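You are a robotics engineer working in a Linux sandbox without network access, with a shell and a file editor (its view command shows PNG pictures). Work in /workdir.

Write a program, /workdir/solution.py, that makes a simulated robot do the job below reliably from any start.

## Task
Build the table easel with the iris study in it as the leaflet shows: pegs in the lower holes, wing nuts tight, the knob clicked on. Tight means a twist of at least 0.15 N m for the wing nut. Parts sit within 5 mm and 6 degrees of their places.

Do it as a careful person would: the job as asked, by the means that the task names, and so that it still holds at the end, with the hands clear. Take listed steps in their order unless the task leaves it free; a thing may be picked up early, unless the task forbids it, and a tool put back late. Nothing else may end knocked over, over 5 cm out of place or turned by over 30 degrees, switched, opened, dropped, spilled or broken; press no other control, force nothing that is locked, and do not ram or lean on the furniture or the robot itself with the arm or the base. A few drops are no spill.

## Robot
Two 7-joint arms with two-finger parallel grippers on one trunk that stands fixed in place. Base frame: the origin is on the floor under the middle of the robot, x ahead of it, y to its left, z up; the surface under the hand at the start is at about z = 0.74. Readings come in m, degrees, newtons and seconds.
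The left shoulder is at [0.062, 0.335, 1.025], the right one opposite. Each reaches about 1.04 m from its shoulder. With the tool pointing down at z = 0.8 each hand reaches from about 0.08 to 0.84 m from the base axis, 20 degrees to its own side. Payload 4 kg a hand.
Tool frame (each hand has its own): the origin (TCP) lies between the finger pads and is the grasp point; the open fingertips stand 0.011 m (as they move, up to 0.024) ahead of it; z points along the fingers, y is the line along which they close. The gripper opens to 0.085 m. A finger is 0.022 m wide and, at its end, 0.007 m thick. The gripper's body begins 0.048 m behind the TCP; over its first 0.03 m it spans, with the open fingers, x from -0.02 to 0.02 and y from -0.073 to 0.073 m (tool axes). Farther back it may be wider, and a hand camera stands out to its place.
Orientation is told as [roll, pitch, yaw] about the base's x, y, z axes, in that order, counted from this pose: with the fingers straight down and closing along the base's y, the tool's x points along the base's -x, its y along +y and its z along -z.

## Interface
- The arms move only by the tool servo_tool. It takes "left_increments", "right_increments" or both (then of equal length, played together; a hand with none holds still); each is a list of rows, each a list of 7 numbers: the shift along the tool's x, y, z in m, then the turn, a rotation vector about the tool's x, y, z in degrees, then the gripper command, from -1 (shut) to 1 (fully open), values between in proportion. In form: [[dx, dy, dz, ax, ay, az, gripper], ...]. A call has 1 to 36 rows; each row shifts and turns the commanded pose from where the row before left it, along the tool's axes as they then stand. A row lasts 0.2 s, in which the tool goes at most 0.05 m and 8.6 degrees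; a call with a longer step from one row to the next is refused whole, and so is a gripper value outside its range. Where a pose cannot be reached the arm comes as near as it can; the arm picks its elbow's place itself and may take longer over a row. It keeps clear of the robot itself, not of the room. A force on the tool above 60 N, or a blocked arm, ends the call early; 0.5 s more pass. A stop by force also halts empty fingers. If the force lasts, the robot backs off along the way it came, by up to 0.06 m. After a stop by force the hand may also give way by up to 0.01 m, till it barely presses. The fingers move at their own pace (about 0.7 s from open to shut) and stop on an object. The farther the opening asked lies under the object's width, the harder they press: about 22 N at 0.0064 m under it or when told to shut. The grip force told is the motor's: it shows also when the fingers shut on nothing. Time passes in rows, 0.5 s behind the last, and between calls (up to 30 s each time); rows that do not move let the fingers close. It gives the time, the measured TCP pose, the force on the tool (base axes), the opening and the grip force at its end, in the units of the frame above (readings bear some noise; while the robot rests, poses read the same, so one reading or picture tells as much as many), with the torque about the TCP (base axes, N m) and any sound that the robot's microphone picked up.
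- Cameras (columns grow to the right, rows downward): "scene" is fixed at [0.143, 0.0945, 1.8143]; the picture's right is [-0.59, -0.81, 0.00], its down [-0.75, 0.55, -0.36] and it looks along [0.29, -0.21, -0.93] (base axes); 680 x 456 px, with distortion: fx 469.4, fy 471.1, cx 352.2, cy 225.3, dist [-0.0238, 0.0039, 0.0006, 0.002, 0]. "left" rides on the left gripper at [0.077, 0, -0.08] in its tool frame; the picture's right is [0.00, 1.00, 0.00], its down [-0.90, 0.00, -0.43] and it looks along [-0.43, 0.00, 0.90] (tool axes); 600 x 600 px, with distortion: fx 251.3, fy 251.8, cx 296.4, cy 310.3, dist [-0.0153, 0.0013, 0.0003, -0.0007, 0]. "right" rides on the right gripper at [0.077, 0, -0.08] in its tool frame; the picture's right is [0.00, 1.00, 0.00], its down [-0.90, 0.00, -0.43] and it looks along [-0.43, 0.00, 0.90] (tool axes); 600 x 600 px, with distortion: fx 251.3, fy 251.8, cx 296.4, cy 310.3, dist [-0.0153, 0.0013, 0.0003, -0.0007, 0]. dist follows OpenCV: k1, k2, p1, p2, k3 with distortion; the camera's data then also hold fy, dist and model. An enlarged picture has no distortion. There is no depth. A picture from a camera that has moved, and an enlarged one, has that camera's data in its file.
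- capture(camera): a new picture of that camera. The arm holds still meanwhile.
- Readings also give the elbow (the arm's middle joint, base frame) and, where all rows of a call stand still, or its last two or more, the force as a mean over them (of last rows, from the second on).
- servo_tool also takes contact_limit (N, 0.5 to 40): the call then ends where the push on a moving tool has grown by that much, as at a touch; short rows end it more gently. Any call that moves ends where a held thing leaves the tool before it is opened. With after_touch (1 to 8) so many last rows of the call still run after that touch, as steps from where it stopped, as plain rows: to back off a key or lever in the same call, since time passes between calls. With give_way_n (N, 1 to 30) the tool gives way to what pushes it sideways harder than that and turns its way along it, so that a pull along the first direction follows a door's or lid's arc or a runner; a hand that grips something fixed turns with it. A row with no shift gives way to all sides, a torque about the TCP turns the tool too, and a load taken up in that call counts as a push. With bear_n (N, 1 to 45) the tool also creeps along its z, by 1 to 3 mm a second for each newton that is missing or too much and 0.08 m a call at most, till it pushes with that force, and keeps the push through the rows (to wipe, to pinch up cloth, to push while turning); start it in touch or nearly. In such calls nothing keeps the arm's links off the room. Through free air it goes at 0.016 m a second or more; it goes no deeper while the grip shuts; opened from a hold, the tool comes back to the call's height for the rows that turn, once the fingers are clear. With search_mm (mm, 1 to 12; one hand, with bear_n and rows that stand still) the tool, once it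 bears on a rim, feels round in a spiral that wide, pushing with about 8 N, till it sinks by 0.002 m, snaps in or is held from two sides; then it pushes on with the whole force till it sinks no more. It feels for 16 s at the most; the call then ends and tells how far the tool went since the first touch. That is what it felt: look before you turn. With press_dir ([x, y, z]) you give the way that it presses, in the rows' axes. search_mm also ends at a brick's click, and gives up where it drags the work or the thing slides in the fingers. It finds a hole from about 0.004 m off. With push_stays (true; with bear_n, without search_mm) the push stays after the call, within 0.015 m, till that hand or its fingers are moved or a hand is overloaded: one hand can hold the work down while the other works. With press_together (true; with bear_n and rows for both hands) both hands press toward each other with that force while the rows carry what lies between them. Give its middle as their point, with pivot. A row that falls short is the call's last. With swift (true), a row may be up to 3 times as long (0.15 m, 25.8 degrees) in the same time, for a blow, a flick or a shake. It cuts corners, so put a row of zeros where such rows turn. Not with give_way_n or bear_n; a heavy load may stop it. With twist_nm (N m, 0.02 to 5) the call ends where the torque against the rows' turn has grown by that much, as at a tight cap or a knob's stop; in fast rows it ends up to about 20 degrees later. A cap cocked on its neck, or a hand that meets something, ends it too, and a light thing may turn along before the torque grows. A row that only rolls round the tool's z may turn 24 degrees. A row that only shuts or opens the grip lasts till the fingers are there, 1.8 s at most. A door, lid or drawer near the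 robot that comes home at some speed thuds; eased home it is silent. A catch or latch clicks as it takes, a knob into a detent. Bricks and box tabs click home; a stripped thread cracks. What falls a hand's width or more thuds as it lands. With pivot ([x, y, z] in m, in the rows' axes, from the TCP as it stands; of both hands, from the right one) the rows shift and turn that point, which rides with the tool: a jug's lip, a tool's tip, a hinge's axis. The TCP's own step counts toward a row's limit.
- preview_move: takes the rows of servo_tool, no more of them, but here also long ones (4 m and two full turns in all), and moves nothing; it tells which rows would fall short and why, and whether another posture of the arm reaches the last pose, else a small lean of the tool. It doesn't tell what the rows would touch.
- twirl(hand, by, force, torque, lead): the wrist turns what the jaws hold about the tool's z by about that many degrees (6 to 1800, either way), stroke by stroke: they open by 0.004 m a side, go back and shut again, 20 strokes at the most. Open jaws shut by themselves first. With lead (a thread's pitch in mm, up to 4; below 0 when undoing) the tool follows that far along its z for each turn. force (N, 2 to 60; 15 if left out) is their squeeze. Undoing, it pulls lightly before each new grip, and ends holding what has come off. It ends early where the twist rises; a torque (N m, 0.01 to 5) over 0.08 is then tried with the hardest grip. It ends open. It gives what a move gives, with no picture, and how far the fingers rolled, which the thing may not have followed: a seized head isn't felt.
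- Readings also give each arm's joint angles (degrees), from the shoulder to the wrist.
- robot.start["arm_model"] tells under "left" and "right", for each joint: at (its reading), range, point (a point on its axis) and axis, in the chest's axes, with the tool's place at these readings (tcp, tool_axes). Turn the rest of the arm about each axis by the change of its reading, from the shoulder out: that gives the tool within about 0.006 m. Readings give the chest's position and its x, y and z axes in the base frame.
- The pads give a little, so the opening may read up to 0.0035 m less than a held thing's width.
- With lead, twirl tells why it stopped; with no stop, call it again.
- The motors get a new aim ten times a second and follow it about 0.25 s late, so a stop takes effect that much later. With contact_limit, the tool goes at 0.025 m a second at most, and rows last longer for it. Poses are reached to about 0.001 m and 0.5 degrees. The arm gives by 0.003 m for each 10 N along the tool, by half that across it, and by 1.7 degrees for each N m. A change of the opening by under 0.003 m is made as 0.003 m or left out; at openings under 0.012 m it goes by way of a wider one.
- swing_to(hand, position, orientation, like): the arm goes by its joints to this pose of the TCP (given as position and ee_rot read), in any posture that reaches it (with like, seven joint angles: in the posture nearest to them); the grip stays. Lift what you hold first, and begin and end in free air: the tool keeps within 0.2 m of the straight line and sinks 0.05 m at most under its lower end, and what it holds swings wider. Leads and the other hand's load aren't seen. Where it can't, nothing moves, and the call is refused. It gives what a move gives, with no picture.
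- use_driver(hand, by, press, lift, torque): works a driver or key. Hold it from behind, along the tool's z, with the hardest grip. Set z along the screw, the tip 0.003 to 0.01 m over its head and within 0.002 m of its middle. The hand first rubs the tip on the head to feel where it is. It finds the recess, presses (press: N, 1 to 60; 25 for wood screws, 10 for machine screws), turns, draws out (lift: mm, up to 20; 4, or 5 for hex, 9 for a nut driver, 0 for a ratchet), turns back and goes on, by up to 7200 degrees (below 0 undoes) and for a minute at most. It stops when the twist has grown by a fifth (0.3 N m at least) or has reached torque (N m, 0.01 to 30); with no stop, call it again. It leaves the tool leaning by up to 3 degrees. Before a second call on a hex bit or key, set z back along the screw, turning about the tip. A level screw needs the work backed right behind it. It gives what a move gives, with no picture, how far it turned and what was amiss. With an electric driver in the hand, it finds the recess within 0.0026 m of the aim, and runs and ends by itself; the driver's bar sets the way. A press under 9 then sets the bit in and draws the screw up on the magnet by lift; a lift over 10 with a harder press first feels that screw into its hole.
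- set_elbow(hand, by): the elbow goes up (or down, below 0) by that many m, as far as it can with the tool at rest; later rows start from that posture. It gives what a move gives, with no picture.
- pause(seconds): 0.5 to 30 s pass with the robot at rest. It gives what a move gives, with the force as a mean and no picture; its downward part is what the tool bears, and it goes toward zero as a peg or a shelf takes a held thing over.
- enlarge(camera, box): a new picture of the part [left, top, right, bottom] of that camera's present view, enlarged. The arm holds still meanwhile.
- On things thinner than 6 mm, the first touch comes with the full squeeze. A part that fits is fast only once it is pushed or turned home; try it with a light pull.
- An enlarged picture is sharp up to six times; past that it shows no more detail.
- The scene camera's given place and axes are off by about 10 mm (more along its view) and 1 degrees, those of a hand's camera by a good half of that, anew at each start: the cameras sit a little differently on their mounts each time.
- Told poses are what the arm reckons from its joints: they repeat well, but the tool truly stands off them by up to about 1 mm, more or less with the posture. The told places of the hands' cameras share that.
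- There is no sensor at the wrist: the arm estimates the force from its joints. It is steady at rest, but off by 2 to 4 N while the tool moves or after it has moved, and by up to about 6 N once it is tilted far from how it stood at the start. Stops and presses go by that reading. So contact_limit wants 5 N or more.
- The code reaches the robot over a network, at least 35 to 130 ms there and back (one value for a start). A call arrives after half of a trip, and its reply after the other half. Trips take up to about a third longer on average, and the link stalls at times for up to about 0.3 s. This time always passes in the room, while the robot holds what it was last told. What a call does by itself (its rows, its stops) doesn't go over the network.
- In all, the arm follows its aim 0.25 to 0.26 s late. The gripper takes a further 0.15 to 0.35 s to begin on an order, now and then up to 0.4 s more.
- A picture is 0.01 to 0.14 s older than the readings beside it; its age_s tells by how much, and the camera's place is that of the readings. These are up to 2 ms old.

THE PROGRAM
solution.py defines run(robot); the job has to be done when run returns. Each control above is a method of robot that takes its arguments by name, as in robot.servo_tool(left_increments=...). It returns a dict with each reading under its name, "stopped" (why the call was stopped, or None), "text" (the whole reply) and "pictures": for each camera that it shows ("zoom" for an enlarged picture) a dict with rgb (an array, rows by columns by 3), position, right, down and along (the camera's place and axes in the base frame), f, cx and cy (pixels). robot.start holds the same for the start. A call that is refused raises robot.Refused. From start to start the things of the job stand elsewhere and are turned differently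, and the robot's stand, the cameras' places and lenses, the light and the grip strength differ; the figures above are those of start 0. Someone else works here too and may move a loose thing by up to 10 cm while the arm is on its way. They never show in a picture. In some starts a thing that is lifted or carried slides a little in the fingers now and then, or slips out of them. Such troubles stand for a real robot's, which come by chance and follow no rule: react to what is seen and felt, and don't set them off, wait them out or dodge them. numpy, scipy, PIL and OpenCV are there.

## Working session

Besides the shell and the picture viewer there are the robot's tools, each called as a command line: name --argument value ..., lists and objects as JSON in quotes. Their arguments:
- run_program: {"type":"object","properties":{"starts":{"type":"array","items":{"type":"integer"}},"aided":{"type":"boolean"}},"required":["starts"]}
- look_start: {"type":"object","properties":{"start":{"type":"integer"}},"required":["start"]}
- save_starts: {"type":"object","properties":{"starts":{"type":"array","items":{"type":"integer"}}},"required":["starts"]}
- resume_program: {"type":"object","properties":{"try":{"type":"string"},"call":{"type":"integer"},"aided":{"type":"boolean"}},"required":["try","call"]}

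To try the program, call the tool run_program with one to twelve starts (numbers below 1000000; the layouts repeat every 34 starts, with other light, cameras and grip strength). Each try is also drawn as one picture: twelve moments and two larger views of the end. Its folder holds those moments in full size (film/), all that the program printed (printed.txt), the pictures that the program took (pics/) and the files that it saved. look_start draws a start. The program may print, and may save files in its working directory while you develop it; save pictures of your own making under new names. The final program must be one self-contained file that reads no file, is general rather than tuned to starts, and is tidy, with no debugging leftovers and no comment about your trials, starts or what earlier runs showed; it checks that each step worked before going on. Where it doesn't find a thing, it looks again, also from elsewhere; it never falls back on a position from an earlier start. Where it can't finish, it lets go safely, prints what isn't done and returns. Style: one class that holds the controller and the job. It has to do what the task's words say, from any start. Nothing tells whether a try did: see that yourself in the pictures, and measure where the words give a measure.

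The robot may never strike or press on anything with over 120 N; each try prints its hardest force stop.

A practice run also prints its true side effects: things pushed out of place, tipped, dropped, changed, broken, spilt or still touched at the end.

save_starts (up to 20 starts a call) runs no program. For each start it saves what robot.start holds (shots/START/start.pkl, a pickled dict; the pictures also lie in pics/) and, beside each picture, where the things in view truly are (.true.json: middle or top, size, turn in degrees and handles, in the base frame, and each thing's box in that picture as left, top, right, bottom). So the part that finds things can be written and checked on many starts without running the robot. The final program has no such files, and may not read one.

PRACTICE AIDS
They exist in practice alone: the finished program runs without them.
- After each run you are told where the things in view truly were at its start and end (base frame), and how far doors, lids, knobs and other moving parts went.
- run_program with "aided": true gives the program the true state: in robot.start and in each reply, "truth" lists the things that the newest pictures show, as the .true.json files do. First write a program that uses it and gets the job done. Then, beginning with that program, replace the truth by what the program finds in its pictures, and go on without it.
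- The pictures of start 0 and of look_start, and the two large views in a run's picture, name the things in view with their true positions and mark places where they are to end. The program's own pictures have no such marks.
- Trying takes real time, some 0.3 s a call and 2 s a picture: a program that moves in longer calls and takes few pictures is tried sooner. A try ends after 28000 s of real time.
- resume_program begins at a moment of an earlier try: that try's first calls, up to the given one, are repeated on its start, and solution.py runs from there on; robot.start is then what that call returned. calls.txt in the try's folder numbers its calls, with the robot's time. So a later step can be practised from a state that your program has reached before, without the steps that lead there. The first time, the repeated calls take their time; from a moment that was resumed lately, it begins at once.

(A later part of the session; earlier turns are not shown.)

```bash
cd /workdir; cat src/o_plan.py
```

```text
    # ------------------------------------------------------------ choosing grasps

    def obstacles(self, without=None):
        parts = [hull_at(part.sort, part.pose) for part in self.parts if part is not without and part.pose is not None]
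        return np.concatenate([*self.fixtures.values(), *self.ghosts, *parts])

    def standing(self, number):
        """The obstacles that cannot be cleared away when the step of this number is due."""
        boxes = [*self.fixtures.values()] + [hull_at(KINDS[step.name], self.site @ step.seat) for step in LEAFLET[:number]]
        study = self.parts[STUDY]
        return np.concatenate(boxes + ([hull_at(study.sort, study.pose)] if number < STUDY and study.pose is not None else []))

    def options(self, hand, sort, poses, index, fixed, leads=()):
        """Which of the grasps the hand can have on a part at the pose beside each, and at what cost.

        Without leads, the part goes straight up from the table and so does the empty hand. With them,
        it passes these offsets, and the empty hand may also draw back along the fingers.
        """
        grasps, arm = grasps_of(sort), hand.arm
        tools = poses @ grasps.tool[index]
        on_table, leads = not len(leads), np.array(leads if len(leads) else [LIFT * UP])
        wrists = tools[:, :3, 3] - tools[:, :3, 2] * arm.lengths[2] - arm.shoulder
        far = np.maximum(np.linalg.norm(wrists, axis=1), np.linalg.norm(wrists + leads[-1], axis=1))
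        which = np.nonzero((tools[:, 2, 2] < 0.3) & (far < 0.729))[0]
        boxes = placed(grasps.boxes[index[which]], tools[which])
        fine = (lowest(boxes[:, :4]) > self.height + FLOOR_ROOM) & (lowest(boxes[:, 4:]) > self.height + 0.004)
        which, boxes = which[fine], boxes[fine]

        def gaps(boxes, offsets, against, far):
            moving = boxes.copy()
            moving[:, :, 3] += np.reshape(offsets, (-1, 1, 3))
            return clearance(moving, against, far)

        gap = np.full((len(which), 2), np.inf)
        corners_of_way = np.vstack([np.zeros(3), leads])
        for a, b in zip(corners_of_way, leads):
            for offset in np.linspace(a, b, int(np.linalg.norm(b - a) / 0.022) + 2):
                fingers, body = gaps(boxes[:, :4], offset, fixed, 0.006), gaps(boxes[:, 4:], offset, fixed, 0.01)
                gap = np.minimum(gap, np.column_stack([fingers, body]))
                fine = gap.min(1) > 0.0008
                which, boxes, gap = which[fine], boxes[fine], gap[fine]
        own = placed(grasps.boxes[index[which]], grasps.tool[index[which]])
        exits = np.full((len(which), 3), np.nan)
        for way in ([UP * np.ones((len(which), 1))] if on_table else [UP * np.ones((len(which), 1)), -tools[which, :3, 2]]):
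            free = np.ones(len(which), bool)
            for length in np.array([0.2, 0.5, 1.0]) * LIFT:
                in_part = np.einsum('nji,nj->ni', poses[which, :3, :3], way * length)
                needed = 0.006 if length == LIFT else -0.0003
                free &= gaps(own, in_part, placed(sort.form.body, np.eye(4))[0], 0.007) > needed
                if not on_table:
                    free &= gaps(boxes, way * length, fixed, 0.002) > 0.0008
            exits[free] = way[free] * LIFT
        fine = np.isfinite(exits[:, 0])
        which, gap, exits = which[fine], gap[fine], exits[fine]
        joints = postures(arm, tools[which])
        cost, ends = strain(arm, joints), []
        for offset in [leads[-1]] + [exits] * (not on_table):
            there = tools[which]
            there[:, :3, 3] += offset
            ends.append(postures(arm, there))
            cost = np.where(np.abs(ends[-1] - joints).max(2) < 70, np.maximum(cost, strain(arm, ends[-1])), np.inf)
        best = np.argsort(cost, 1)[:, :8]
        cost = np.take_along_axis(cost, best, 1)
        cost += ((1 - gap / (0.006, 0.01)) ** 2 @ (1.5, 3) + 0.5 * (1 + tools[which, 2, 2]))[:, None]
        fine = np.isfinite(cost[:, 0])
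        return Record(hand=hand, which=which[fine], index=index[which][fine], pose=poses[which][fine], exit=exits[fine],
                      cost=cost[fine], joints=np.take_along_axis(ends[0], best[..., None], 1)[fine])

    def all_options(self, hand, sort, poses, index, fixed, leads=()):
        """The options for each of the grasps at each of the poses."""
        poses = np.reshape(poses, (-1, 4, 4))
        return self.options(hand, sort, np.repeat(poses, len(index), 0), np.tile(index, len(poses)), fixed, leads)

    def picks(self, part, fixed):
        """For each hand, the options for taking a part from where it lies; those like a grasp that failed cost more."""
        grasps = grasps_of(part.sort)
        found = [self.all_options(hand, part.sort, part.pose, np.arange(len(grasps.cost)), fixed) for hand in self.hands]
        for picks, (hand, tool) in itertools.product(found, part.shunned):
            unlike = (grasps.tool[picks.index] - tool)[:, :3] / (0.5, 0.5, 0.5, 0.025)
            picks.cost += (3 if hand is picks.hand else 1) * np.exp(-(unlike ** 2).sum((1, 2)))[:, None]
        return found

    def cheapest(self, part, picks, places, fixed, extra=None):
        """The best move that takes a part by one of the picks and sets it down by one of the places."""
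        hand, grasps = picks.hand, grasps_of(part.sort)
        row = np.full(len(grasps.cost), -1)
        row[picks.index] = np.arange(len(picks.index))
        k = np.nonzero(row[places.index] >= 0)[0]
        base = grasps.cost[places.index[k]] + (0 if extra is None else extra[k])
        order = np.argsort(base + places.cost[k, 0] + picks.cost[row[places.index[k]], 0])[:400]
        k, base = k[order], base[order]
        i = row[places.index[k]]
        a, b = np.nan_to_num(picks.joints[i][:, :, None]), np.nan_to_num(places.joints[k][:, None])
        cost = base[:, None, None] + picks.cost[i][:, :, None] + places.cost[k][:, None]
        cost = cost + np.abs(a - b).max(3) / 150 + 2 * (a[..., 5] * b[..., 5] < 0)
        cost += np.abs(a - self.joints(hand)).max(3) / 400
        for flat in np.argsort(cost, None)[:60]:
            n, p, q = np.unravel_index(flat, cost.shape)
            links = link_boxes(hand.arm, [a[n, p, 0], b[n, 0, q]])[:, 1:]
            if np.isfinite(cost[n, p, q]) and clearance(links, fixed).min() > 0.03 and lowest(links).min() > self.height + 0.03:
                grasp = picks.index[i[n]]
                return Record(part=part, hand=hand, tool=grasps.tool[grasp], width=grasps.width[grasp], pick=a[n, p, 0],
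                              place=b[n, 0, q], goal=places.pose[k[n]], exit=places.exit[k[n]], cost=cost[n, p, q],
                              step=None, lean=np.eye(4), giving=None)
        return None

    @staticmethod
    def varied(sort, index, costs, *rests, count=24):
        """Some of the cheapest grasps, all unlike, that suit the part lying in each of these ways."""
        grasps = grasps_of(sort)
        index = index[np.argsort(grasps.cost[index] + costs)]
        for rest in rests:
            tools = rest @ grasps.tool[index]
            index = index[(lowest(placed(grasps.boxes[index], tools)) > FLOOR_ROOM) & (tools[:, 2, 2] < -0.1)]
        keys = np.round(np.hstack([grasps.tool[index, :3, 2] * 9, grasps.tool[index, :3, 1] * 9,
                                   grasps.tool[index, :3, 3] / 0.05]))
        return index[np.sort(np.unique(keys, axis=0, return_index=True)[1])][:count]

    def seatings(self, hand, step, fixed, index=None):
        """The options for setting a step's part in its seat in the easel."""
        sort, grasps = KINDS[step.name], grasps_of(KINDS[step.name])
        index = np.arange(len(grasps.cost)) if index is None else index
        index = index[grasps.cost[index] < WEAK]
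        if step.name == 'nut':
            index = index[grasps.width[index] < 0.02]
        if step.name == 'knob':
            index = index[grasps.tool[index, 2, 2] < -0.85][:400]
        for point in step.sights:
            tools = grasps.tool[index]
            seen = apply(inverse(CAMERA), np.einsum('nji,nj->ni', tools[:, :3, :3], point - tools[:, :3, 3]))
            beside = np.linalg.norm((tools @ CAMERA)[:, :2, 3], axis=1) > 0.045
            index = index[(seen[:, 1] < 0.58 * seen[:, 2]) & (seen[:, 1] > -seen[:, 2]) & beside]
        turns = np.array([turn('z', a) for a in range(0, 360, 15)]) if step.name == 'nut' else sort.alike
        return self.all_options(hand, sort, self.site @ step.seat @ turns, index, fixed, step.leads @ self.site[:3, :3].T)

    def spots(self, part, rest, fixed):
        """For one free spot on the table after another, the poses that the part may be laid in there."""
        xy = np.stack(np.meshgrid(np.arange(0.24, 0.9, 0.02), np.arange(-0.6, 0.5, 0.02)), -1).reshape(-1, 2)
        points = np.column_stack([xy, np.full(len(xy), self.height + 0.004)])
        fixed = np.concatenate([fixed, self.reserved] + [each.room for each in self.loose() if each is not part])
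        dots = placed(np.zeros((1, 3, 2)), np.array([shift(*p) for p in points]))
        room = np.minimum(clearance(dots, fixed, 0.07), self.within(points) - 0.03)
        cost = np.linalg.norm(xy - HANDY, axis=1) / 0.1 - room / 0.025 + np.where(room > 0.025, 0, np.inf)
        while np.isfinite(cost.min()):
            spot = xy[cost.argmin()]
            cost[np.linalg.norm(xy - spot, axis=1) < 0.03] = np.inf
            poses = np.array([shift(*spot, self.height) @ turn('z', yaw) @ rest for yaw in range(0, 360, 20)])
            gap = clearance(placed(part.sort.form.hull, poses), fixed, 0.03)
            edge = np.array([self.within(apply(pose, corners(part.sort.form.bounds))).min() for pose in poses])
            fine = (gap > 0.016) & (edge > 0.015)
            if fine.any():
                yield poses[fine], (0.03 - gap[fine]) / 0.02

    def within(self, points):
        """How far points lie inside the table's edges."""
        local = apply(inverse(self.table.pose), points)
        return np.min([local[..., 0], self.table.depth - local[..., 0], -local[..., 1]], 0)

    def direct_move(self, part, step, picks, fixed):
        """The best move that takes a part straight to its seat."""
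        moves = [self.cheapest(part, pick, self.seatings(pick.hand, step, fixed, pick.index), fixed) for pick in picks]
        move = min(filter(None, moves), key=lambda move: move.cost, default=None)
        if move:
            move.step, move.turn = step, rigid(inverse(self.site @ step.seat) @ move.goal)
        return move

    def next_move(self, part, step):
        """The move that seats a part or, if there is no good one, lays it down so that there will be one."""
        fixed = self.obstacles(part)
        picks = self.picks(part, fixed)
        direct = self.direct_move(part, step, picks, fixed)
        if step.name == 'study' or direct and direct.cost < 6 + 3 * part.layings:
            return direct
        staged = self.staging(part, step, picks, fixed, fixed)
        if not staged and not part.sort.small and part.pose[2, :3] @ part.sort.rests[0][2, :3] < 0.9:
            staged = first_of(self.passing(part, step, pick, fixed) for pick in picks if len(pick.index))
        return direct if direct and (not staged or staged.cost + 1 > direct.cost) else staged

    def clearing(self, part):
        """The move that lays a part aside for later."""
        fixed, number = self.obstacles(part), self.last_use(part)
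        later = np.concatenate([fixed, self.standing(number)])
        return None if number == STUDY else self.staging(part, LEAFLET[number], self.picks(part, fixed), fixed, later)

    @staticmethod
    def last_use(part):
        return max(number for number, step in enumerate(LEAFLET) if step.name == part.name)

    def staging(self, part, step, picks, fixed, later):
        """The best move to a spot on the table from which the part gets on to its seat, among the later obstacles."""
        sort, grasps = part.sort, grasps_of(part.sort)
        every = np.arange(len(grasps.cost))
        seatings = [self.seatings(hand, step, later, every) for hand in self.hands]
        layings = sorted(sort.layings, key=lambda laying: -round(3 * laying[0][2, :3] @ step.seat[2, :3]))
        for rank, (rest, lean) in enumerate(layings):
            firsts = [(pick, self.varied(sort, pick.index, pick.cost[:, 0], rest @ lean)) for pick in picks]
            seconds = []
            for seating in seatings:
                costs = np.full(len(every), np.inf)
                np.minimum.at(costs, seating.index, grasps.cost[seating.index] + seating.cost[:, 0])
                seconds.append((seating.hand, self.varied(sort, seating.index, seating.cost[:, 0], rest), costs))
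            if rank and not any(len(index) for _, index, _ in seconds):
                index = np.unique(np.concatenate([self.varied(sort, every, 0, rest, goal @ tilt)
                                                  for goal, tilt in layings if goal is layings[0][0]]))
                seconds = [(hand, index, grasps.cost + 3) for hand in self.hands]
            firsts, seconds = ([entry for entry in entries if len(entry[1])] for entries in (firsts, seconds))
            best, found = None, 0
            for poses, crowding in itertools.islice(self.spots(part, rest, later), 30) if firsts and seconds else ():
                then = np.full(len(poses), np.inf)
                for hand, index, costs in seconds:
                    again = self.all_options(hand, sort, poses, index, later)
                    np.minimum.at(then, again.which // len(index), costs[again.index] + again.cost[:, 0])
                fine = np.isfinite(then)
                for pick, index in firsts if fine.any() else ():
                    places = self.all_options(pick.hand, sort, poses[fine] @ lean, index, fixed)
                    move = self.cheapest(part, pick, places, fixed, (then + crowding)[fine][places.which // len(index)])
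                    if move:
                        found += 1
                        best = move if best is None or move.cost < best.cost else best
                if best and best.cost < 4 + 0.5 * found:
                    break
            if best:
                best.lean = lean
                return best
        return None

    def meeting(self, part, hands, grasps, fixed):
        """The part's pose in the air at which both hands can have their grasps on it, their postures and the cost."""
        poses = np.tile(np.eye(4), (800, 1, 1))
        poses[:, :3, :3] = Rotation.random(len(poses), random_state=self.random).as_matrix()
        poses[:, :3, 3] = (self.random.uniform((0.36, -0.15, 0.9), (0.62, 0.15, 1.2), (len(poses), 3))
                           - poses[:, :3, :3] @ part.sort.form.middle)
        ways = [np.array([grasp @ shift(0, 0, -back) for back in (0, LIFT / 2, LIFT)]) for grasp in grasps]
        joints = [postures(hand.arm, poses @ way[0]) for hand, way in zip(hands, ways)]
        strains = np.array([strain(hand.arm, each) + np.abs(np.nan_to_num(each) - hand.rest.joints).max(2) / 150
< truncated lines 237-240 >
...ts[i]) else None
                     for hand, each, cost, way in zip(hands, joints, strains, ways)]
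            if all(path is not None for path in paths):
                first, second = ([self.arm_boxes(hand, each) for each in path] for hand, path in zip(hands, paths))
                boxes = np.concatenate([*first, *second, hull_at(part.sort, poses[i])])[None]
                if (min(clearance(boxes, fixed)[0], lowest(boxes)[0] - self.height) > 0.03
                        and clearance(np.array(first)[:, 9:], second[0]).min() > 0.015
                        and clearance(np.array(second)[:, 9:], first[0]).min() > 0.015):
                    return Record(pose=poses[i], joints=(paths[0][0], paths[1][-1]), cost=costs[i])
        return None

    def passing(self, part, step, picks, fixed):
        """The best move by which the other hand takes a part from the one that picks it, and lays it right way up."""
        sort, grasps, hands = part.sort, grasps_of(part.sort), (picks.hand, self.other(picks.hand))
        gives = self.varied(sort, picks.index, picks.cost[:, 0], count=60)
        takes = self.varied(sort, np.nonzero(grasps.cost < WEAK)[0], 0, sort.rests[0], count=120)
        rows = [np.nonzero(picks.index == give)[0][0] for give in gives]
        givers, takers = (np.array([placed(hand_boxes(grasps.width[i], 2 * FINGER_ROOM), grasps.tool[i])[0] for i in index])
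                          for index in (gives, takes))
        gaps = np.array([clearance(givers, boxes, 0.025) for boxes in takers])
        costs = np.where(gaps > 0.008, grasps.cost[gives] + picks.cost[rows, 0] + (0.025 - gaps) / 0.008, np.inf)
        totals = costs.min(1) + grasps.cost[takes] + 2 * (sort.rests[0] @ grasps.tool[takes])[:, 2, 2]
        found = {}
        for i in np.argsort(totals)[:min(np.isfinite(totals).sum(), 16)]:
            k = costs[i].argmin()
            meeting = self.meeting(part, hands, grasps.tool[[gives[k], takes[i]]], fixed)
            if meeting:
                found[takes[i]] = Record(part=part, hand=picks.hand, tool=grasps.tool[gives[k]], width=grasps.width[gives[k]],
                                         pick=picks.joints[rows[k], 0], goal=meeting.pose, place=meeting.joints[0],
                                         taker=meeting.joints[1], cost=costs[i, k] + meeting.cost)
        taken = Record(hand=hands[1], index=np.array(list(found)), cost=np.array([[each.cost] for each in found.values()]),
                       joints=np.array([[each.taker] for each in found.values()]))
        move = self.staging(part, step, [taken], fixed, fixed) if found else None
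        if move:
            move.giving = next(each for each in found.values() if np.array_equal(each.taker, move.pick))
        return move

    def pick_cost(self, sort, pose, fixed):
        """What it would cost to take a part that lies so among these obstacles."""
        grasps, least = grasps_of(sort), np.inf
        for picks in (self.all_options(hand, sort, pose, np.arange(len(grasps.cost)), fixed) for hand in self.hands):
            cost = grasps.cost[picks.index, None] + picks.cost
            best = np.unravel_index(np.argsort(cost, None)[:200], cost.shape)
            links = link_boxes(picks.hand.arm, np.nan_to_num(picks.joints[best]))[:, 1:]
            least = min(least, cost[best][clearance(links, fixed) > 0.04].min(initial=np.inf))
        return least

    def is_hemmed_in(self, part):
        """Whether a loose part lies where the easel is to stand, or so that it would be hard to take later."""
        key = np.round(np.array([part.pose, self.site]) / 0.01).tobytes()
        if part.hemmed[0] != key:
            gap = clearance(hull_at(part.sort, part.pose)[None], placed(EASEL_ROOM, self.site)[0])[0]
            now, later = (self.pick_cost(part.sort, part.pose, self.standing(n)) for n in (0, self.last_use(part)))
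            part.hemmed = key, gap < 0.006 or later > max(now + 0.8, 3.5) or np.isinf(later)
        return part.hemmed[1]

    def making_room(self, part, attempt, depth=1):
        """The move that clears away a loose part without which the attempt would find a move for this one."""
        others = [each for each in self.loose() if each is not part and each.name != 'study' and each.layings < 4]
        others.sort(key=lambda each: np.linalg.norm(self.centre(each) - self.centre(part)))
        homes = [each.pose for each in others]
        for absent in [[each] for each in others] + [others]:
            for each in absent:
                each.pose = None
            move = attempt()
            for each, home in zip(others, homes):
                each.pose = home
            if move:
                hands = placed(hand_boxes(move.width, FINGER_ROOM), np.array([part.pose, move.goal]) @ move.tool)
                part.room = np.concatenate([*hands, grown(hull_at(part.sort, move.goal), 0.02)])
                for each in absent:
                    if len(absent) == 1 or clearance(hull_at(each.sort, each.pose)[None], part.room)[0] < 0.005:
                        move = self.clearing(each) or depth and self.making_room(each, lambda: self.clearing(each), 0)
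                        if move:
                            return move
        return None

    def shoving(self, part):
        """The move that pushes a part along the table with the shut fingertips, toward where it is easier to take."""
        fixed, standing, shut, best = self.obstacles(part), self.standing(self.done), hand_boxes(0.0), None
        tools = np.array([turn('z', yaw) @ turn('y', lean) @ turn('z', roll) @ frame(FINGERS_DOWN) for yaw, lean, roll
                          in itertools.product(range(0, 360, 15), (0, 15, 25, 35, 45, 60), range(0, 360, 45))])
        tools[:, :2, 3] = self.centre(part)[:2] - tools[:, :2, 2] * fingertip(0.0)
        tools[:, 2, 3] = self.height + 0.002 - lowest(placed(shut, tools))
        tools = tools[lowest(placed(shut[:4], tools)) < self.height + 0.004]
        for yaw in range(0, 360, 20):
            along, starts, ahead = turn('z', yaw)[:3, 0], tools.copy(), {}
            for length in (0.025, 0.04, 0.06, 0.09, 0.12):
                slide = np.array([moved(part.pose, along * (length + more)) for more in (-0.01, 0, 0.012)])
                if (clearance(placed(part.sort.form.hull, slide), fixed).min() < 0.006
                        or self.within(apply(slide[-1], corners(part.sort.form.bounds))).min() < 0.04):
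                    break
                room = clearance(placed(part.sort.form.hull, slide[1]), standing, 0.15)[0]
                costs = [self.pick_cost(part.sort, slide[1], boxes) for boxes in (fixed, standing)]
                ahead[length] = min(costs[0], costs[1] + 4, 25) - 30 * room
            near = np.arange(len(starts))
            for _ in range(60 if ahead else 0):
                near = near[clearance(placed(shut, starts[near]), hull_at(part.sort, part.pose), 0.006) < 0.005]
                starts[near, :3, 3] -= 0.003 * along
            starts = starts[clearance(placed(shut, starts), fixed, 0.004) > 0.003]
            for length in ahead if len(starts) else ():
                then = min(cost + 60 * (far - length) + 10 * far for far, cost in ahead.items() if far >= length)
                offsets = [LIFT * UP, 0.03 * UP, *np.outer(np.linspace(0, length, 6), along)]
                ways = np.array([shift(*offset) @ starts for offset in offsets])
                ways = ways[:, np.min([clearance(placed(shut, poses), fixed, 0.004) for poses in ways], 0) > 0.003]
                for hand in self.hands if ways.size else ():
                    first, *others = (postures(hand.arm, ways[k]) for k in (0, 2, -1))
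                    cost = np.max([strain(hand.arm, q) + 99 * ~(np.abs(q - first).max(2) < 60) for q in (first, *others)], 0)
                    cost += (then + 3 * np.maximum(-ways[0, :, :3, 2] @ along, 0) + ways[0, :, 2, 2])[:, None]
                    i, k = np.unravel_index(cost.argmin(), cost.shape)
                    if cost[i, k] < (best.cost if best else 50):
                        best = Record(part=part, hand=hand, way=ways[[0, 2, -1], i], pick=first[i, k], tool=None,
                                      goal=moved(part.pose, length * along), cost=cost[i, k])
        return best

    def plan(self):
        """The next move: one that makes room where room is needed, else one that brings the step's part on."""
        step = LEAFLET[self.done]
        hemmed = sorted(filter(self.is_hemmed_in, self.loose()), key=lambda part: part.name != step.name)
        own = [part for part in hemmed[:1] if part.name == step.name]
        move = first_of(self.clearing(part) for part in hemmed[len(own):] if part.layings < 3)
        stuck = [part for part in hemmed if part.sort.small and part.shoves < 4
                 and np.isinf(self.pick_cost(part.sort, part.pose, self.standing(self.done)))]
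        move = move or first_of(map(self.shoving, stuck))
        if move:
            return move
        twins = [part for part in self.loose() if part.name == step.name]
        moves = [move for move in (self.next_move(part, step) for part in twins) if move]
        if moves:
            return min(moves, key=lambda move: move.cost + 2 * (move.step is None) - 9 * any(move.part is p for p in own))
        move = (first_of(self.making_room(part, lambda: self.next_move(part, step)) for part in twins)
                or first_of(self.shoving(part) for part in twins + hemmed if part.shoves < 5 and part.name != 'study'))
        if move is None:
            for part in twins:
                self.disbelieve(part)
            raise Trouble(f'there is no way to bring the {step.name} to its seat')
        return move

    # ------------------------------------------------------------ choosing the site

    def from_above(self, point, headings, fixed, opening, rolls=(-180, 180)):
        """The best hand, pose and posture for having the fingertips straight down on a point; None if there is none."""
        poses = np.array([shift(*point) @ turn('z', yaw) @ frame(FINGERS_DOWN) @ shift(0, 0, -fingertip(0.01))
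                          for yaw in headings])
        blocked = clearance(placed(hand_boxes(opening)[2:], poses), fixed) < 0.002
        best = Record(cost=np.inf)
        for hand in self.hands:
            joints = postures(hand.arm, shift(0, 0, 0.025) @ poses)
            cost = strain(hand.arm, joints) + np.abs(np.nan_to_num(joints) - self.joints(hand)).max(2) / 200
            roll = joints[..., 6] * hand.arm.signs[6]
            cost[blocked[:, None] | (roll < rolls[0]) | (roll > rolls[1])] = np.inf
            i, k = np.unravel_index(cost.argmin(), cost.shape)
            if cost[i, k] < best.cost:
                best = Record(cost=cost[i, k], hand=hand, pose=poses[i], joints=joints[i, k])
        return best if np.isfinite(best.cost) else None

    def rehearse(self, budget):
        """What building at the site would cost, as far as the budget goes, and the boxes that the hands would need."""
        total, zones = 0.0, [placed(EASEL_ROOM, self.site)[0]]
        for number in (15, 10, 11, STUDY, 8, 5, 6, 12, 7, 14, 9, 3, 4, 1, 2):
            step, fixed = LEAFLET[number], self.standing(number)
            grasps, part = grasps_of(KINDS[step.name]), self.parts[number]
            if number == STUDY and part.pose is not None:
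                move = self.direct_move(part, step, self.picks(part, fixed), fixed)
                total += 0.3 * move.cost if move else 30
                continue
            good = np.nonzero(grasps.cost < 1.6)[0]
            seatings = [self.seatings(hand, step, fixed, good[::1 + len(good) // 1300 * 2]) for hand in self.hands]
            costs = np.concatenate([grasps.cost[each.index] + each.cost[:, 0] for each in seatings])
            total += 0.3 * np.sort(costs)[:6].mean() if len(costs) else 30
            if len(costs):
                index, pose = (np.concatenate([getattr(each, field) for each in seatings])[costs.argmin()]
                               for field in ('index', 'pose'))
                zones.append(placed(grasps.boxes[index], pose @ grasps.tool[index])[0])
            if step.name == 'peg':
                total += 4 * (self.peg_pusher(number, PEG_DIPS[2], self.standing(0)) is None)
            if step.name in ('nut', 'knob'):
                point = apply(self.site, (step.seat[0, 3], 0, KNOB_TOP if step.name == 'knob' else PADDLE_HEIGHT))
                stand = self.from_above(point, range(0, 360, 45), fixed, CLEAR_OF_WINGS)
                total += 0.5 * stand.cost if stand else 30
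            if total > budget:
                break
        zones = np.concatenate(zones)
        return total, zones[lowest(zones[:, None]) < self.height + 0.06]

    def sites(self):
        """Yields the places where the easel might stand, each with the cost of getting the sole there and making room."""
        sole = self.parts[0]
        others = [hull_at(part.sort, part.pose) for part in self.loose() if part is not sole]

        def in_the_way(poses):
            return sum(clearance(placed(EASEL_ROOM, poses), boxes, 0.01) < 0.006 for boxes in others)

        for pose in sole.pose @ sole.sort.alike if sole.pose[2, 2] > 0.9 else ():
            room = clearance(placed(EASEL_ROOM, pose), self.standing(0))[0]
            if room > 0.012:
                yield pose, 0.8 * in_the_way(pose)[0] + 2 * (room < 0.025)
        poses = np.array([shift(x, y, self.height) @ turn('z', yaw) for x in np.arange(0.36, 0.64, 0.025)
                          for y in np.arange(-0.45, 0.25, 0.025) for yaw in range(-180, 1, 15)])
        poses = poses[[self.within(apply(pose, corners(block(214, (-88, 78), 0)))).min() > 0.03 for pose in poses]]
        room = clearance(placed(EASEL_ROOM, poses), self.standing(0), 0.12)
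        effort = 2.5 + 0.8 * in_the_way(poses)
        promise = effort + np.linalg.norm(poses[:, :2, 3] - HANDY, axis=1) / 0.12 - room / 0.05 - poses[:, 0, 1]
        promise[room < 0.03] = np.inf
        for _ in range(8):
            if np.isfinite(promise.min()):
                best = promise.argmin()
                yield poses[best], effort[best]
                promise[np.abs((poses - poses[best]) / (0.6, 0.6, 0.6, 0.06)).max((1, 2)) < 1] = np.inf

    def choose_site(self):
        """Settles where the easel will stand: where the sole lies, unless another place is worth the work."""
        best = Record(cost=np.inf)
        for self.site, effort in self.sites():
            cost, zones = self.rehearse(best.cost - effort)
            if cost + effort < best.cost:
                best = Record(cost=cost + effort, site=self.site, zones=zones)
        self.site, self.reserved, sole = best.site, best.zones, self.parts[0]
        if min(np.abs(self.site - pose).max() for pose in sole.pose @ sole.sort.alike) < 1e-6:
            sole.pose, self.done = self.site, 1
```

```bash
cd /workdir; sed -n 1,135p src/n_move.py; sed -n 1,62p src/q_calib.py
```

```text
    # ------------------------------------------------------------ moving the arms

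    def call(self, control, **arguments):
        try:
            reply = getattr(self.robot, control)(**arguments)
        except self.robot.Refused as refusal:
            raise Trouble(f'{control} was refused: {refusal}')
        if 'left_position' in reply:
            self.reply = reply
        self.clicked |= bool(re.search('heard:.*(snap|click)', reply['text']))
        return reply

    def reading(self, hand, name):
        return np.array(self.reply[f'{hand.name}_{name}'], float)

    def tool(self, hand):
        return pose_from_reading(self.reading(hand, 'position'), self.reading(hand, 'ee_rot'))

    def joints(self, hand):
        return self.reading(hand, 'joint angles')

    def other(self, hand):
        return self.hands[hand is self.hands[0]]

    def follow(self, hand, poses, **options):
        """Leads the tool through the poses, a row for each; tells why it stopped early, if it did."""
        rows, way = [], [hand.aim]
        for pose in poses:
            for station in straight(way[-1], pose, 0.049, 8.5):
                change = inverse(way[-1]) @ station
                step, spin = change[:3, 3].round(4), np.degrees(rotation_vector(change[:3, :3])).round(2)
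                rows.append([*step.tolist(), *spin.tolist(), 2 * hand.opening / WIDE_OPEN - 1])
                way.append(way[-1] @ nudge([*step, *np.radians(spin)]))
        stopped = None
        for first in range(0, len(rows), 36):
            reply = self.call('servo_tool', **{f'{hand.name}_increments': rows[first:first + 36]}, **options)
            stopped = reply['stopped']
            if not stopped and 'out of reach' in reply['text'] and apart(self.tool(hand), way[first:first + 37][-1])[0] > 0.01:
                stopped = OUT_OF_REACH
            if stopped:
                break
        tool, hand.aim = self.tool(hand), way[-1]
        if stopped:
            fine = [between(a, b, share) for a, b in zip(way, way[1:]) for share in np.linspace(0, 1, 21)]
            hand.aim = min(fine, key=lambda pose: np.abs(pose - tool).sum())
        distance, angle = apart(hand.aim, tool)
        length = sum(np.linalg.norm(row[:3]) + np.linalg.norm(row[3:6]) * MM for row in rows)
        hand.doubt += 0.01 + (length / 0.15) ** 2 + bool(stopped)
        if (distance > 0.003 or angle > 2) and np.linalg.norm(self.reading(hand, 'force')) < 5:
            hand.aim, hand.doubt = tool, 1.0
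        elif not options and not stopped and length > 0.0025 and distance < 0.003:
            hand.doubt /= 1 + hand.doubt
            hand.aim = between(hand.aim, tool, hand.doubt)
        self.feel_load(hand)
        return stopped

    def feel_load(self, hand):
        """Makes sure that the fingers still hold what they took."""
        part, opening = hand.load, self.reading(hand, 'opening')
        if part is None:
            return
        part.pose = self.tool(hand) @ hand.hold
        if opening < hand.width - 0.004:
            if opening > 0.001:
                opening = self.call('pause', seconds=1.0)[f'{hand.name}_opening']
            if opening > 0.001:
                hand.width = float(opening)
                raise Trouble(f'the {part.name} has tipped in the fingers')
            hand.load = None
            self.lose(part)
            raise Trouble(f'the {part.name} slipped out of the fingers')

    def go(self, hand, pose, pace=0.04, **options):
        return self.follow(hand, straight(hand.aim, pose, pace), **options)

    def push(self, hand, pose):
        """Moves gently toward a pose till something is firmly in the way; tells how far short the tool stays."""
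        left = np.inf
        for _ in range(5):
            stopped = self.go(hand, pose, 0.005, contact_limit=TOUCH)
            before, left = left, apart(self.tool(hand), pose)[0]
            if not stopped or left < 0.0025 or before - left < 0.001:
                break
        return left

    def twist(self, hand, rows, **options):
        """Rolls the tool about its z and works the jaws; each row is an angle and an opening. Tells how far it got."""
        increments = [[0, 0, 0, 0, 0, float(angle), 2 * opening / WIDE_OPEN - 1] for angle, opening in rows]
        stopped = self.call('servo_tool', **{f'{hand.name}_increments': increments}, **options)['stopped']
        angle = sum(angle for angle, _ in rows)
        if stopped:
            angle = (heading((inverse(hand.aim) @ self.tool(hand))[:3, 0]) + 90) % 360 - 90
        hand.aim, hand.opening = self.tool(hand) if stopped else hand.aim @ turn('z', angle), rows[-1][1]
        return angle, stopped

    def set_jaws(self, hand, opening):
        hand.opening = float(np.clip(opening, 0, WIDE_OPEN))
        self.follow(hand, [hand.aim])

    def swing(self, hand, pose, joints, splits=3):
        """Goes by the joints; a way that bows far from the straight line, or is refused, is split in halves."""
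        start = self.joints(hand)
        way = forward(hand.arm, np.linspace(start, joints, 13))[0][:, :3, 3]
        line = np.linspace(way[0], way[-1], 40)
        bow = np.linalg.norm(way[:, None] - line, axis=2).min(1).max()
        reply = None
        if not splits or bow < 0.1 and way[:, 2].min() > line[:, 2].min() - 0.03:
            try:
                reply = self.call('swing_to', hand=hand.name, position=pose[:3, 3].tolist(), orientation=angles_of(pose),
                                  like=joints.tolist())
            except Trouble:
                if splits < 2:
                    raise
        if reply is None:
            middle = (start + joints) / 2
            self.swing(hand, forward(hand.arm, middle)[0], middle, splits - 1)
            self.swing(hand, pose, joints, splits - 1)
            return
        hand.aim, hand.doubt = self.tool(hand), 3.0
        self.feel_load(hand)
        if reply['stopped']:
            raise Trouble(f"the {hand.name} arm was stopped: {reply['stopped']}")

    def arm_boxes(self, hand, joints=None):
        joints = self.joints(hand) if joints is None else joints
        return np.concatenate([placed(hand_boxes(hand.opening), forward(hand.arm, joints)[0])[0],
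                               link_boxes(hand.arm, joints)[0]])

    def is_free(self, hand, stations, fixed, room=0.02):
        """Whether the arm and its load keep clear on the way from posture to posture."""
        path = np.concatenate([np.linspace(a, b, 2 * len(by_joints(hand.arm, a, b)) + 1)
                               for a, b in zip(stations, stations[1:])])
        tools = forward(hand.arm, path)[0]
        links = link_boxes(hand.arm, path)

    def viewpoint(self, hands, point, distance, slants, fixed, drawback):
        """A hand, and a free pose and posture for it, that shows a point well from that far; None if there is none.

        The tool has one of the slants from the vertical; drawback tells what each of its poses costs.
        """
        tools = np.array([turn('z', side) @ turn('y', slant) @ turn('z', yaw) @ frame(FINGERS_DOWN) for slant in slants
                          for side in (range(0, 360, 30) if slant else (0,)) for yaw in range(0, 360, 30)])
        best = Record(cost=np.inf)
        for hand in hands:
            tools[:, :3, 3] = point - tools[:, :3, :3] @ apply(hand.camera, distance * unit((0, -0.3, 1)))
            joints, boxes = postures(hand.arm, tools), placed(hand_boxes(WIDE_OPEN), tools)
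            free = (clearance(boxes, fixed) > 0.03) & (lowest(boxes) > self.height + 0.03)
            cost = strain(hand.arm, joints) + np.abs(np.nan_to_num(joints) - self.joints(hand)).max(2) / 120
            cost += np.where(free, drawback(tools), np.inf)[:, None]
            for i, k in zip(*np.unravel_index(np.argsort(cost, None)[:150], cost.shape)):
                if cost[i, k] < best.cost and clearance(link_boxes(hand.arm, joints[i, k])[:, 1:], fixed)[0] > 0.03:
                    best = Record(cost=cost[i, k], hand=hand, pose=tools[i].copy(), joints=joints[i, k])
        return best if np.isfinite(best.cost) else None

    def look_around(self, hands, point, distance, slants=((0, 20, 40),)):
        """Views of a point from above, one for each set of slants, each from another side."""
        views, poses = [], []
        for choice in slants:
            spot = self.viewpoint(hands, point, distance, choice, self.obstacles(), lambda tools: slant_cost(tools, poses))
            if spot is None:
                continue
            poses.append(spot.pose)
            try:
                self.bring(spot.hand, spot.pose, spot.joints)
            except Trouble as trouble:
                print(f'A look is left out: {trouble}.')
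                continue
            if spot.hand.opening < 0.06:
                self.set_jaws(spot.hand, WIDE_OPEN)
            camera = spot.pose @ spot.hand.camera
            views.append(self.picture(spot.hand, apply(camera, [(-0.7, -1.0, 1), (0.7, 0.4, 1)]), 0))
        return views

    def displacement(self, view, parts):
        """How far from their places, all alike, the parts appear in a view."""
        offsets = plane_grid(np.zeros(3), 0.075, 0.0025).reshape(-1, 3)
        stuffs = {tone: foreground(view, tone, (), self.height) for tone in {part.sort.tone for part in parts}}
        scores = -np.linalg.norm(offsets, axis=1)
        for part in parts:
            outline = outline_of(part.sort, part.pose)
            seen = apply(inverse(view.pose), outline.points + offsets[:, None, None])
            scores += np.nan_to_num(contrasts(look_up(view, stuffs[part.sort.tone], seen))) @ outline.weights
        return offsets[scores > scores.max() - 0.03 * len(parts)].mean(0)

    def calibrate(self, views, rough):
        """Fits together how the cameras sit on their mounts and where the loose parts lie.

        Tells what share of the parts' edges is found in the pictures of the camera that fits worst.
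        """
        parts = [part for part in self.loose() if not part.sort.small]
        cameras = [hand for hand in (None, *self.hands) if any(view.hand is hand for view in views)]
        spreads = [s for hand in cameras for s in np.array([6, 6, 12, 10, 10, 10]) * (MM if hand else 2 * MM)]
        spreads += [s for view in views for s in ([0.0003] * 3 + [0.0006] * 3 if view.hand else [1e-6] * 6)]
        spreads += [0.02, 0.02, 0.03] + [0.003, 0.003, 0.05] * len(parts)
        middles = [self.centre(part) for part in parts]
        mounts, poses = {}, {}
```

```bash
cd /workdir; grep -n "^def \|^class " src/a_geom.py src/b_arm.py | cut -d: -f3-; sed -n '/^def shape/,/^def /p' src/a_geom.py | head -60; cat dev/load.py
```

```text
def unit(v):
def frame(rotation=None, position=(0, 0, 0)):
def shift(x=0.0, y=0.0, z=0.0):
def turn(axis, angle):
def nudge(six):
def inverse(pose):
def rigid(pose):
def apply(pose, points):
def rotation_vector(rotation):
def apart(a, b):
def between(a, b, share):
def moved(pose, offset):
def about(point, motion):
def heading(v):
def unrolled(pose, like):
def pose_from_reading(position, angles):
def angles_of(pose):
def block(x, y, z):
def carve(blocks, cuts):
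def ring(centre, axis, radius, cap, hole=False, convex=True, sides=32):
def plate(outline, thickness):
def shape(blocks=(), cuts=(), rods=(), lines=(), extra=(), fillet=0.0, contours=()):
def corners(box):
def spins(axis, angles):
def make_arm(model, chest):
def forward(arm, joints):
def postures(arm, poses, rolls=ARM_ROLLS):
def strain(arm, joints):
def track(arm, joints, poses):
def straight(start, end, pace=0.04, spin=7.5):
def by_joints(arm, start, end):
def fingertip(opening):
def hand_boxes(opening, wider=0.0):
def placed(boxes, poses):
def hull_at(sort, pose):
def grown(boxes, by):
def as_blockers(boxes, slack):
def link_boxes(arm, joints):
def clearance(movers, fixed, far=0.05):
def lowest(movers):
def shape(blocks=(), cuts=(), rods=(), lines=(), extra=(), fillet=0.0, contours=()):
    """A shape of carved blocks, upright rods (x, y, from z, to z, radius), more edges and more boxes.

    contours are edges so round that they only show as a part of the outline.
    """
    solids, edges = carve(blocks, cuts) if blocks else ([], [])
    radii = [fillet * MM * e[4] for e in edges] + [0.0] * (len(lines) + len(contours))
    edges = [*edges, *lines, *contours]
    rods = np.array(rods, float).reshape(-1, 5) * MM
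    around = [np.array([(x - r, x + r), (y - r, y + r), (z0, z1)]) for x, y, z0, z1, r in rods]
    inside = [b.mean(1, keepdims=True) + (b - b.mean(1, keepdims=True)) * [[0.72], [0.72], [1]] for b in around]
    hull = np.array([*blocks, *around, *extra])
    start, end, first, second, convex = (np.array([e[i] for e in edges]) for i in range(5))
    bounds = np.stack([hull[:, :, 0].min(0), hull[:, :, 1].max(0)], 1)
    return Record(start=start, end=end, first=first.astype(float), second=second.astype(float), convex=convex,
                  radius=np.array(radii), rods=rods, solids=np.array(solids + inside), hull=hull,
                  body=np.array([*solids, *around, *extra]),
                  sharp=np.arange(len(edges)) < len(edges) - len(contours), bounds=bounds, middle=bounds.mean(1))


def corners(box):
import sys,pickle,time,glob,json
sys.path.insert(0,'/workdir/dev')
_src=''.join(open(f).read() for f in sorted(glob.glob('/workdir/src/[a-z]_*.py')))
open('/tmp/all.py','w').write(_src)
exec(compile(_src,'/tmp/all.py','exec'))
exec(open('/workdir/dev/aid.py').read())
np.set_printoptions(precision=4,suppress=True,linewidth=160)
```

```bash
cd /workdir; cat dev/sub.py; grep -n "def load_state" -A22 dev/aid.py; cat dev/drop.py; ls runs/047_start24 | head -40; cat runs/047_start24/pics/$(ls runs/047_start24/pics | grep json | tail -1) | head -c 600
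```

```text
def sub(f,a,b,n=1):
    f='/workdir/'+f; s=open(f).read(); assert s.count(a)>=1,(f,a[:80]); s=s.replace(a,b) if n==0 else s.replace(a,b,n); open(f,'w').write(s)
def method(f,name,new):
    """replaces a def (method or function) by new text"""
    import re
    f='/workdir/'+f; s=open(f).read()
    m=re.search(r'^( *)(@staticmethod\n *)?def '+name+r'\(',s,re.M); assert m,name
    ind=len(m.group(1)); rest=s[m.end():]
    e=re.search(r'\n\n+(?= {0,%d}\S)'%ind,rest); end=m.end()+(e.start()+1 if e else len(rest))
    s=s[:m.start()]+new.strip('\n')+'\n'+s[end:]; open(f,'w').write(s)
49:def load_state(owner,f):
50-    with open(f,'rb') as o: u=_U(o); u.owner=owner; d,extra=u.load()
51-    vars(owner).update(d); return extra

_Logged=EaselBuilder
class EaselBuilder(_Logged):
    def true_of(s,p,near):
        T=[k for k in s.truth if TRUE_NAMES.get(k['name'])==p.name]
        k=min(T,key=lambda k:np.linalg.norm(k['centre']-near)) if T else None
        return k and (k['centre'],k['yaw'],k['tilt'])
    def guarded(s,f,*a):
        try: return f(*a)
        except Trouble as e:
            s.log('TROUBLE',e)
            try: s.back_off()
            except Trouble as e: s.log('TROUBLE2',e)
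        except Exception: s.bug()
    def righten(s,p):
        fixed=s.obstacles(p); step=LEAFLET[s.last_use(p)]
        m=first_of(s.passing(p,step,k,fixed) for k in s.picks(p,fixed) if len(k.index)) if not p.sort.small else s.clearing(p)
        if m is None: s.log('NO RIGHTING',p.name); return
        s.log('RIGHT',p.name,m.hand.name,float(m.cost),bool(m.giving))
        (s.hand_over if m.giving else s.pick)(m)
        if m.giving: s.log('  handed; F',*[s.reading(h,'force') for h in s.hands])
        s.lay(m.hand,m.goal,m.tool,m.place,m.lean); s.log('RIGHTED',p.name,p.pose[2,:3],s.terr(p))
    def drop(s,p,rng):
        m=s.clearing(p)
        if m is None: return
        s.pick(m); h=m.hand
        if rng.random()<.5:
            way=unit((s.site[:3,3]-h.aim[:3,3])*(1,1,0))*rng.uniform(0,.08)+UP*rng.uniform(0,.06)
        else: way=-UP*rng.uniform(0,.025)
        to=about(s.centre(p)+way,nudge([0,0,0,*rng.normal(0,.15,2),0]))@moved(h.aim,way)
        if clearance(np.concatenate([placed(hand_boxes(h.width,.01),to),placed(p.sort.form.hull,to@h.hold)],1),s.obstacles(p))[0]>.005: s.go(h,to)
        h.load=None; s.set_jaws(h,h.width+.012); near=s.centre(p); s.lose(p); s.log('DROP',p.name,near)
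        s.search(); dump_state(s,f'drop{s.calls}.pkl')
        s.picture(None)
        if p.pose is None: s.log('RESULT',p.name,'NOT FOUND',s.true_of(p,near)); return
        s.log('RESULT',p.name,'up',p.pose[2,:3],'err',s.terr(p),s.true_of(p,s.centre(p)))
        if p.pose[2,:3]@p.sort.rests[0][2,:3]<.8 and p.name!='upright' or p.name=='trough': s.righten(p)
    def build(s):
        rng=np.random.default_rng(int(s.scene.told[0,3]*1e4)%1000)
        try:
            s.spent[0]=1; s.survey(); s.choose_site()
            for i in rng.permutation([1,2,3,4,5,6,7,7,8,8,9,10,11,12,12,14,15]):
                if s.parts[i].pose is not None: s.guarded(s.drop,s.parts[i],rng)
                if any(p.last is not None for p in s.missing()): s.guarded(s.search)
        except Quit: pass
calls.txt
drop131.pkl
drop216.pkl
drop264.pkl
drop29.pkl
drop311.pkl
drop392.pkl
drop40.pkl
drop436.pkl
drop52.pkl
drop63.pkl
drop74.pkl
drop85.pkl
f0021_look_foot.jpg
f0032_look_nut.jpg
f0044_look_ledge.jpg
f0055_look_rail.jpg
f0066_look_peg.jpg
f0077_look_peg.jpg
f0089_look_trough.jpg
f0135_look_foot.jpg
f0172_look_clamp.jpg
f0220_look_nut.jpg
f0267_look_knob.jpg
f0315_look_mast.jpg
f0351_look_ledge.jpg
f0395_look_mast.jpg
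film
film.png
pics
printed.txt
solution.py
state437.pkl
{"position": [0.5342, -0.2841, 1.8239], "right": [0.8979, -0.4402, 0.0], "down": [-0.4344, -0.886, -0.1621], "along": [0.0714, 0.1455, -0.9868], "f": 541.0, "cx": 352.2, "cy": 225.3, "fy": 542.9, "dist": [-0.0238, 0.0039, 0.0006, 0.002, 0], "model": "radial", "age_s": 0.043}
```

```bash
cd /workdir; for s in 24 30 31 32; do echo == $s; grep -n "DROP\|NOT FOUND" runs/047_start$s/printed.txt | cut -c1-210 | grep -B1 "NOT FOUND"; done; cat dev/picmap.py; sed -n '/^def corners/,/^$/p' src/a_geom.py
```

```text
== 24
67:[174 #96] DROP trough [0.47 0.09 0.82]
88:[226 #132] RESULT trough NOT FOUND ([0.493, 0.064, 0.757], 56.0, 142)
== 30
27:[85 #30] DROP ledge [ 0.89 -0.19  0.83]
54:[165 #67] RESULT ledge NOT FOUND ([0.898, -0.185, 0.757], 124.0, 6)
== 31
98:[264 #147] DROP foot [0.57 0.23 0.82]
122:[319 #183] RESULT foot NOT FOUND ([0.591, 0.203, 0.755], 115.0, 90)
== 32
117:[363 #188] DROP foot [ 0.46 -0.05  0.85]
138:[418 #223] RESULT foot NOT FOUND ([0.444, -0.011, 0.755], -63.0, 90)
--
295:[858 #477] DROP peg [ 0.28 -0.19  0.81]
317:[929 #516] RESULT peg NOT FOUND ([0.338, -0.089, 0.747], -102.0, 90)
import sys,glob,re
run=sys.argv[1]; lo,hi=int(sys.argv[2]),int(sys.argv[3])
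calls=[l.split() for l in open(f'/workdir/runs/{run}/calls.txt') if l[0].isdigit()]
shots=[c for c in calls if c[3] in('enlarge','capture')]
pics=sorted((f for f in glob.glob(f'/workdir/runs/{run}/pics/*.png') if not f.split('/')[-1].startswith('000_')),key=lambda f:int(re.search(r'pics/(\d+)',f)[1]))
print(len(shots),len(pics),file=sys.stderr)
for c,p in zip(shots,pics):
    if lo<=int(c[0])<=hi: print(p,end=' '); print(c,p[-14:],file=sys.stderr)
def corners(box):
    return np.array(list(itertools.product(*box)))
```

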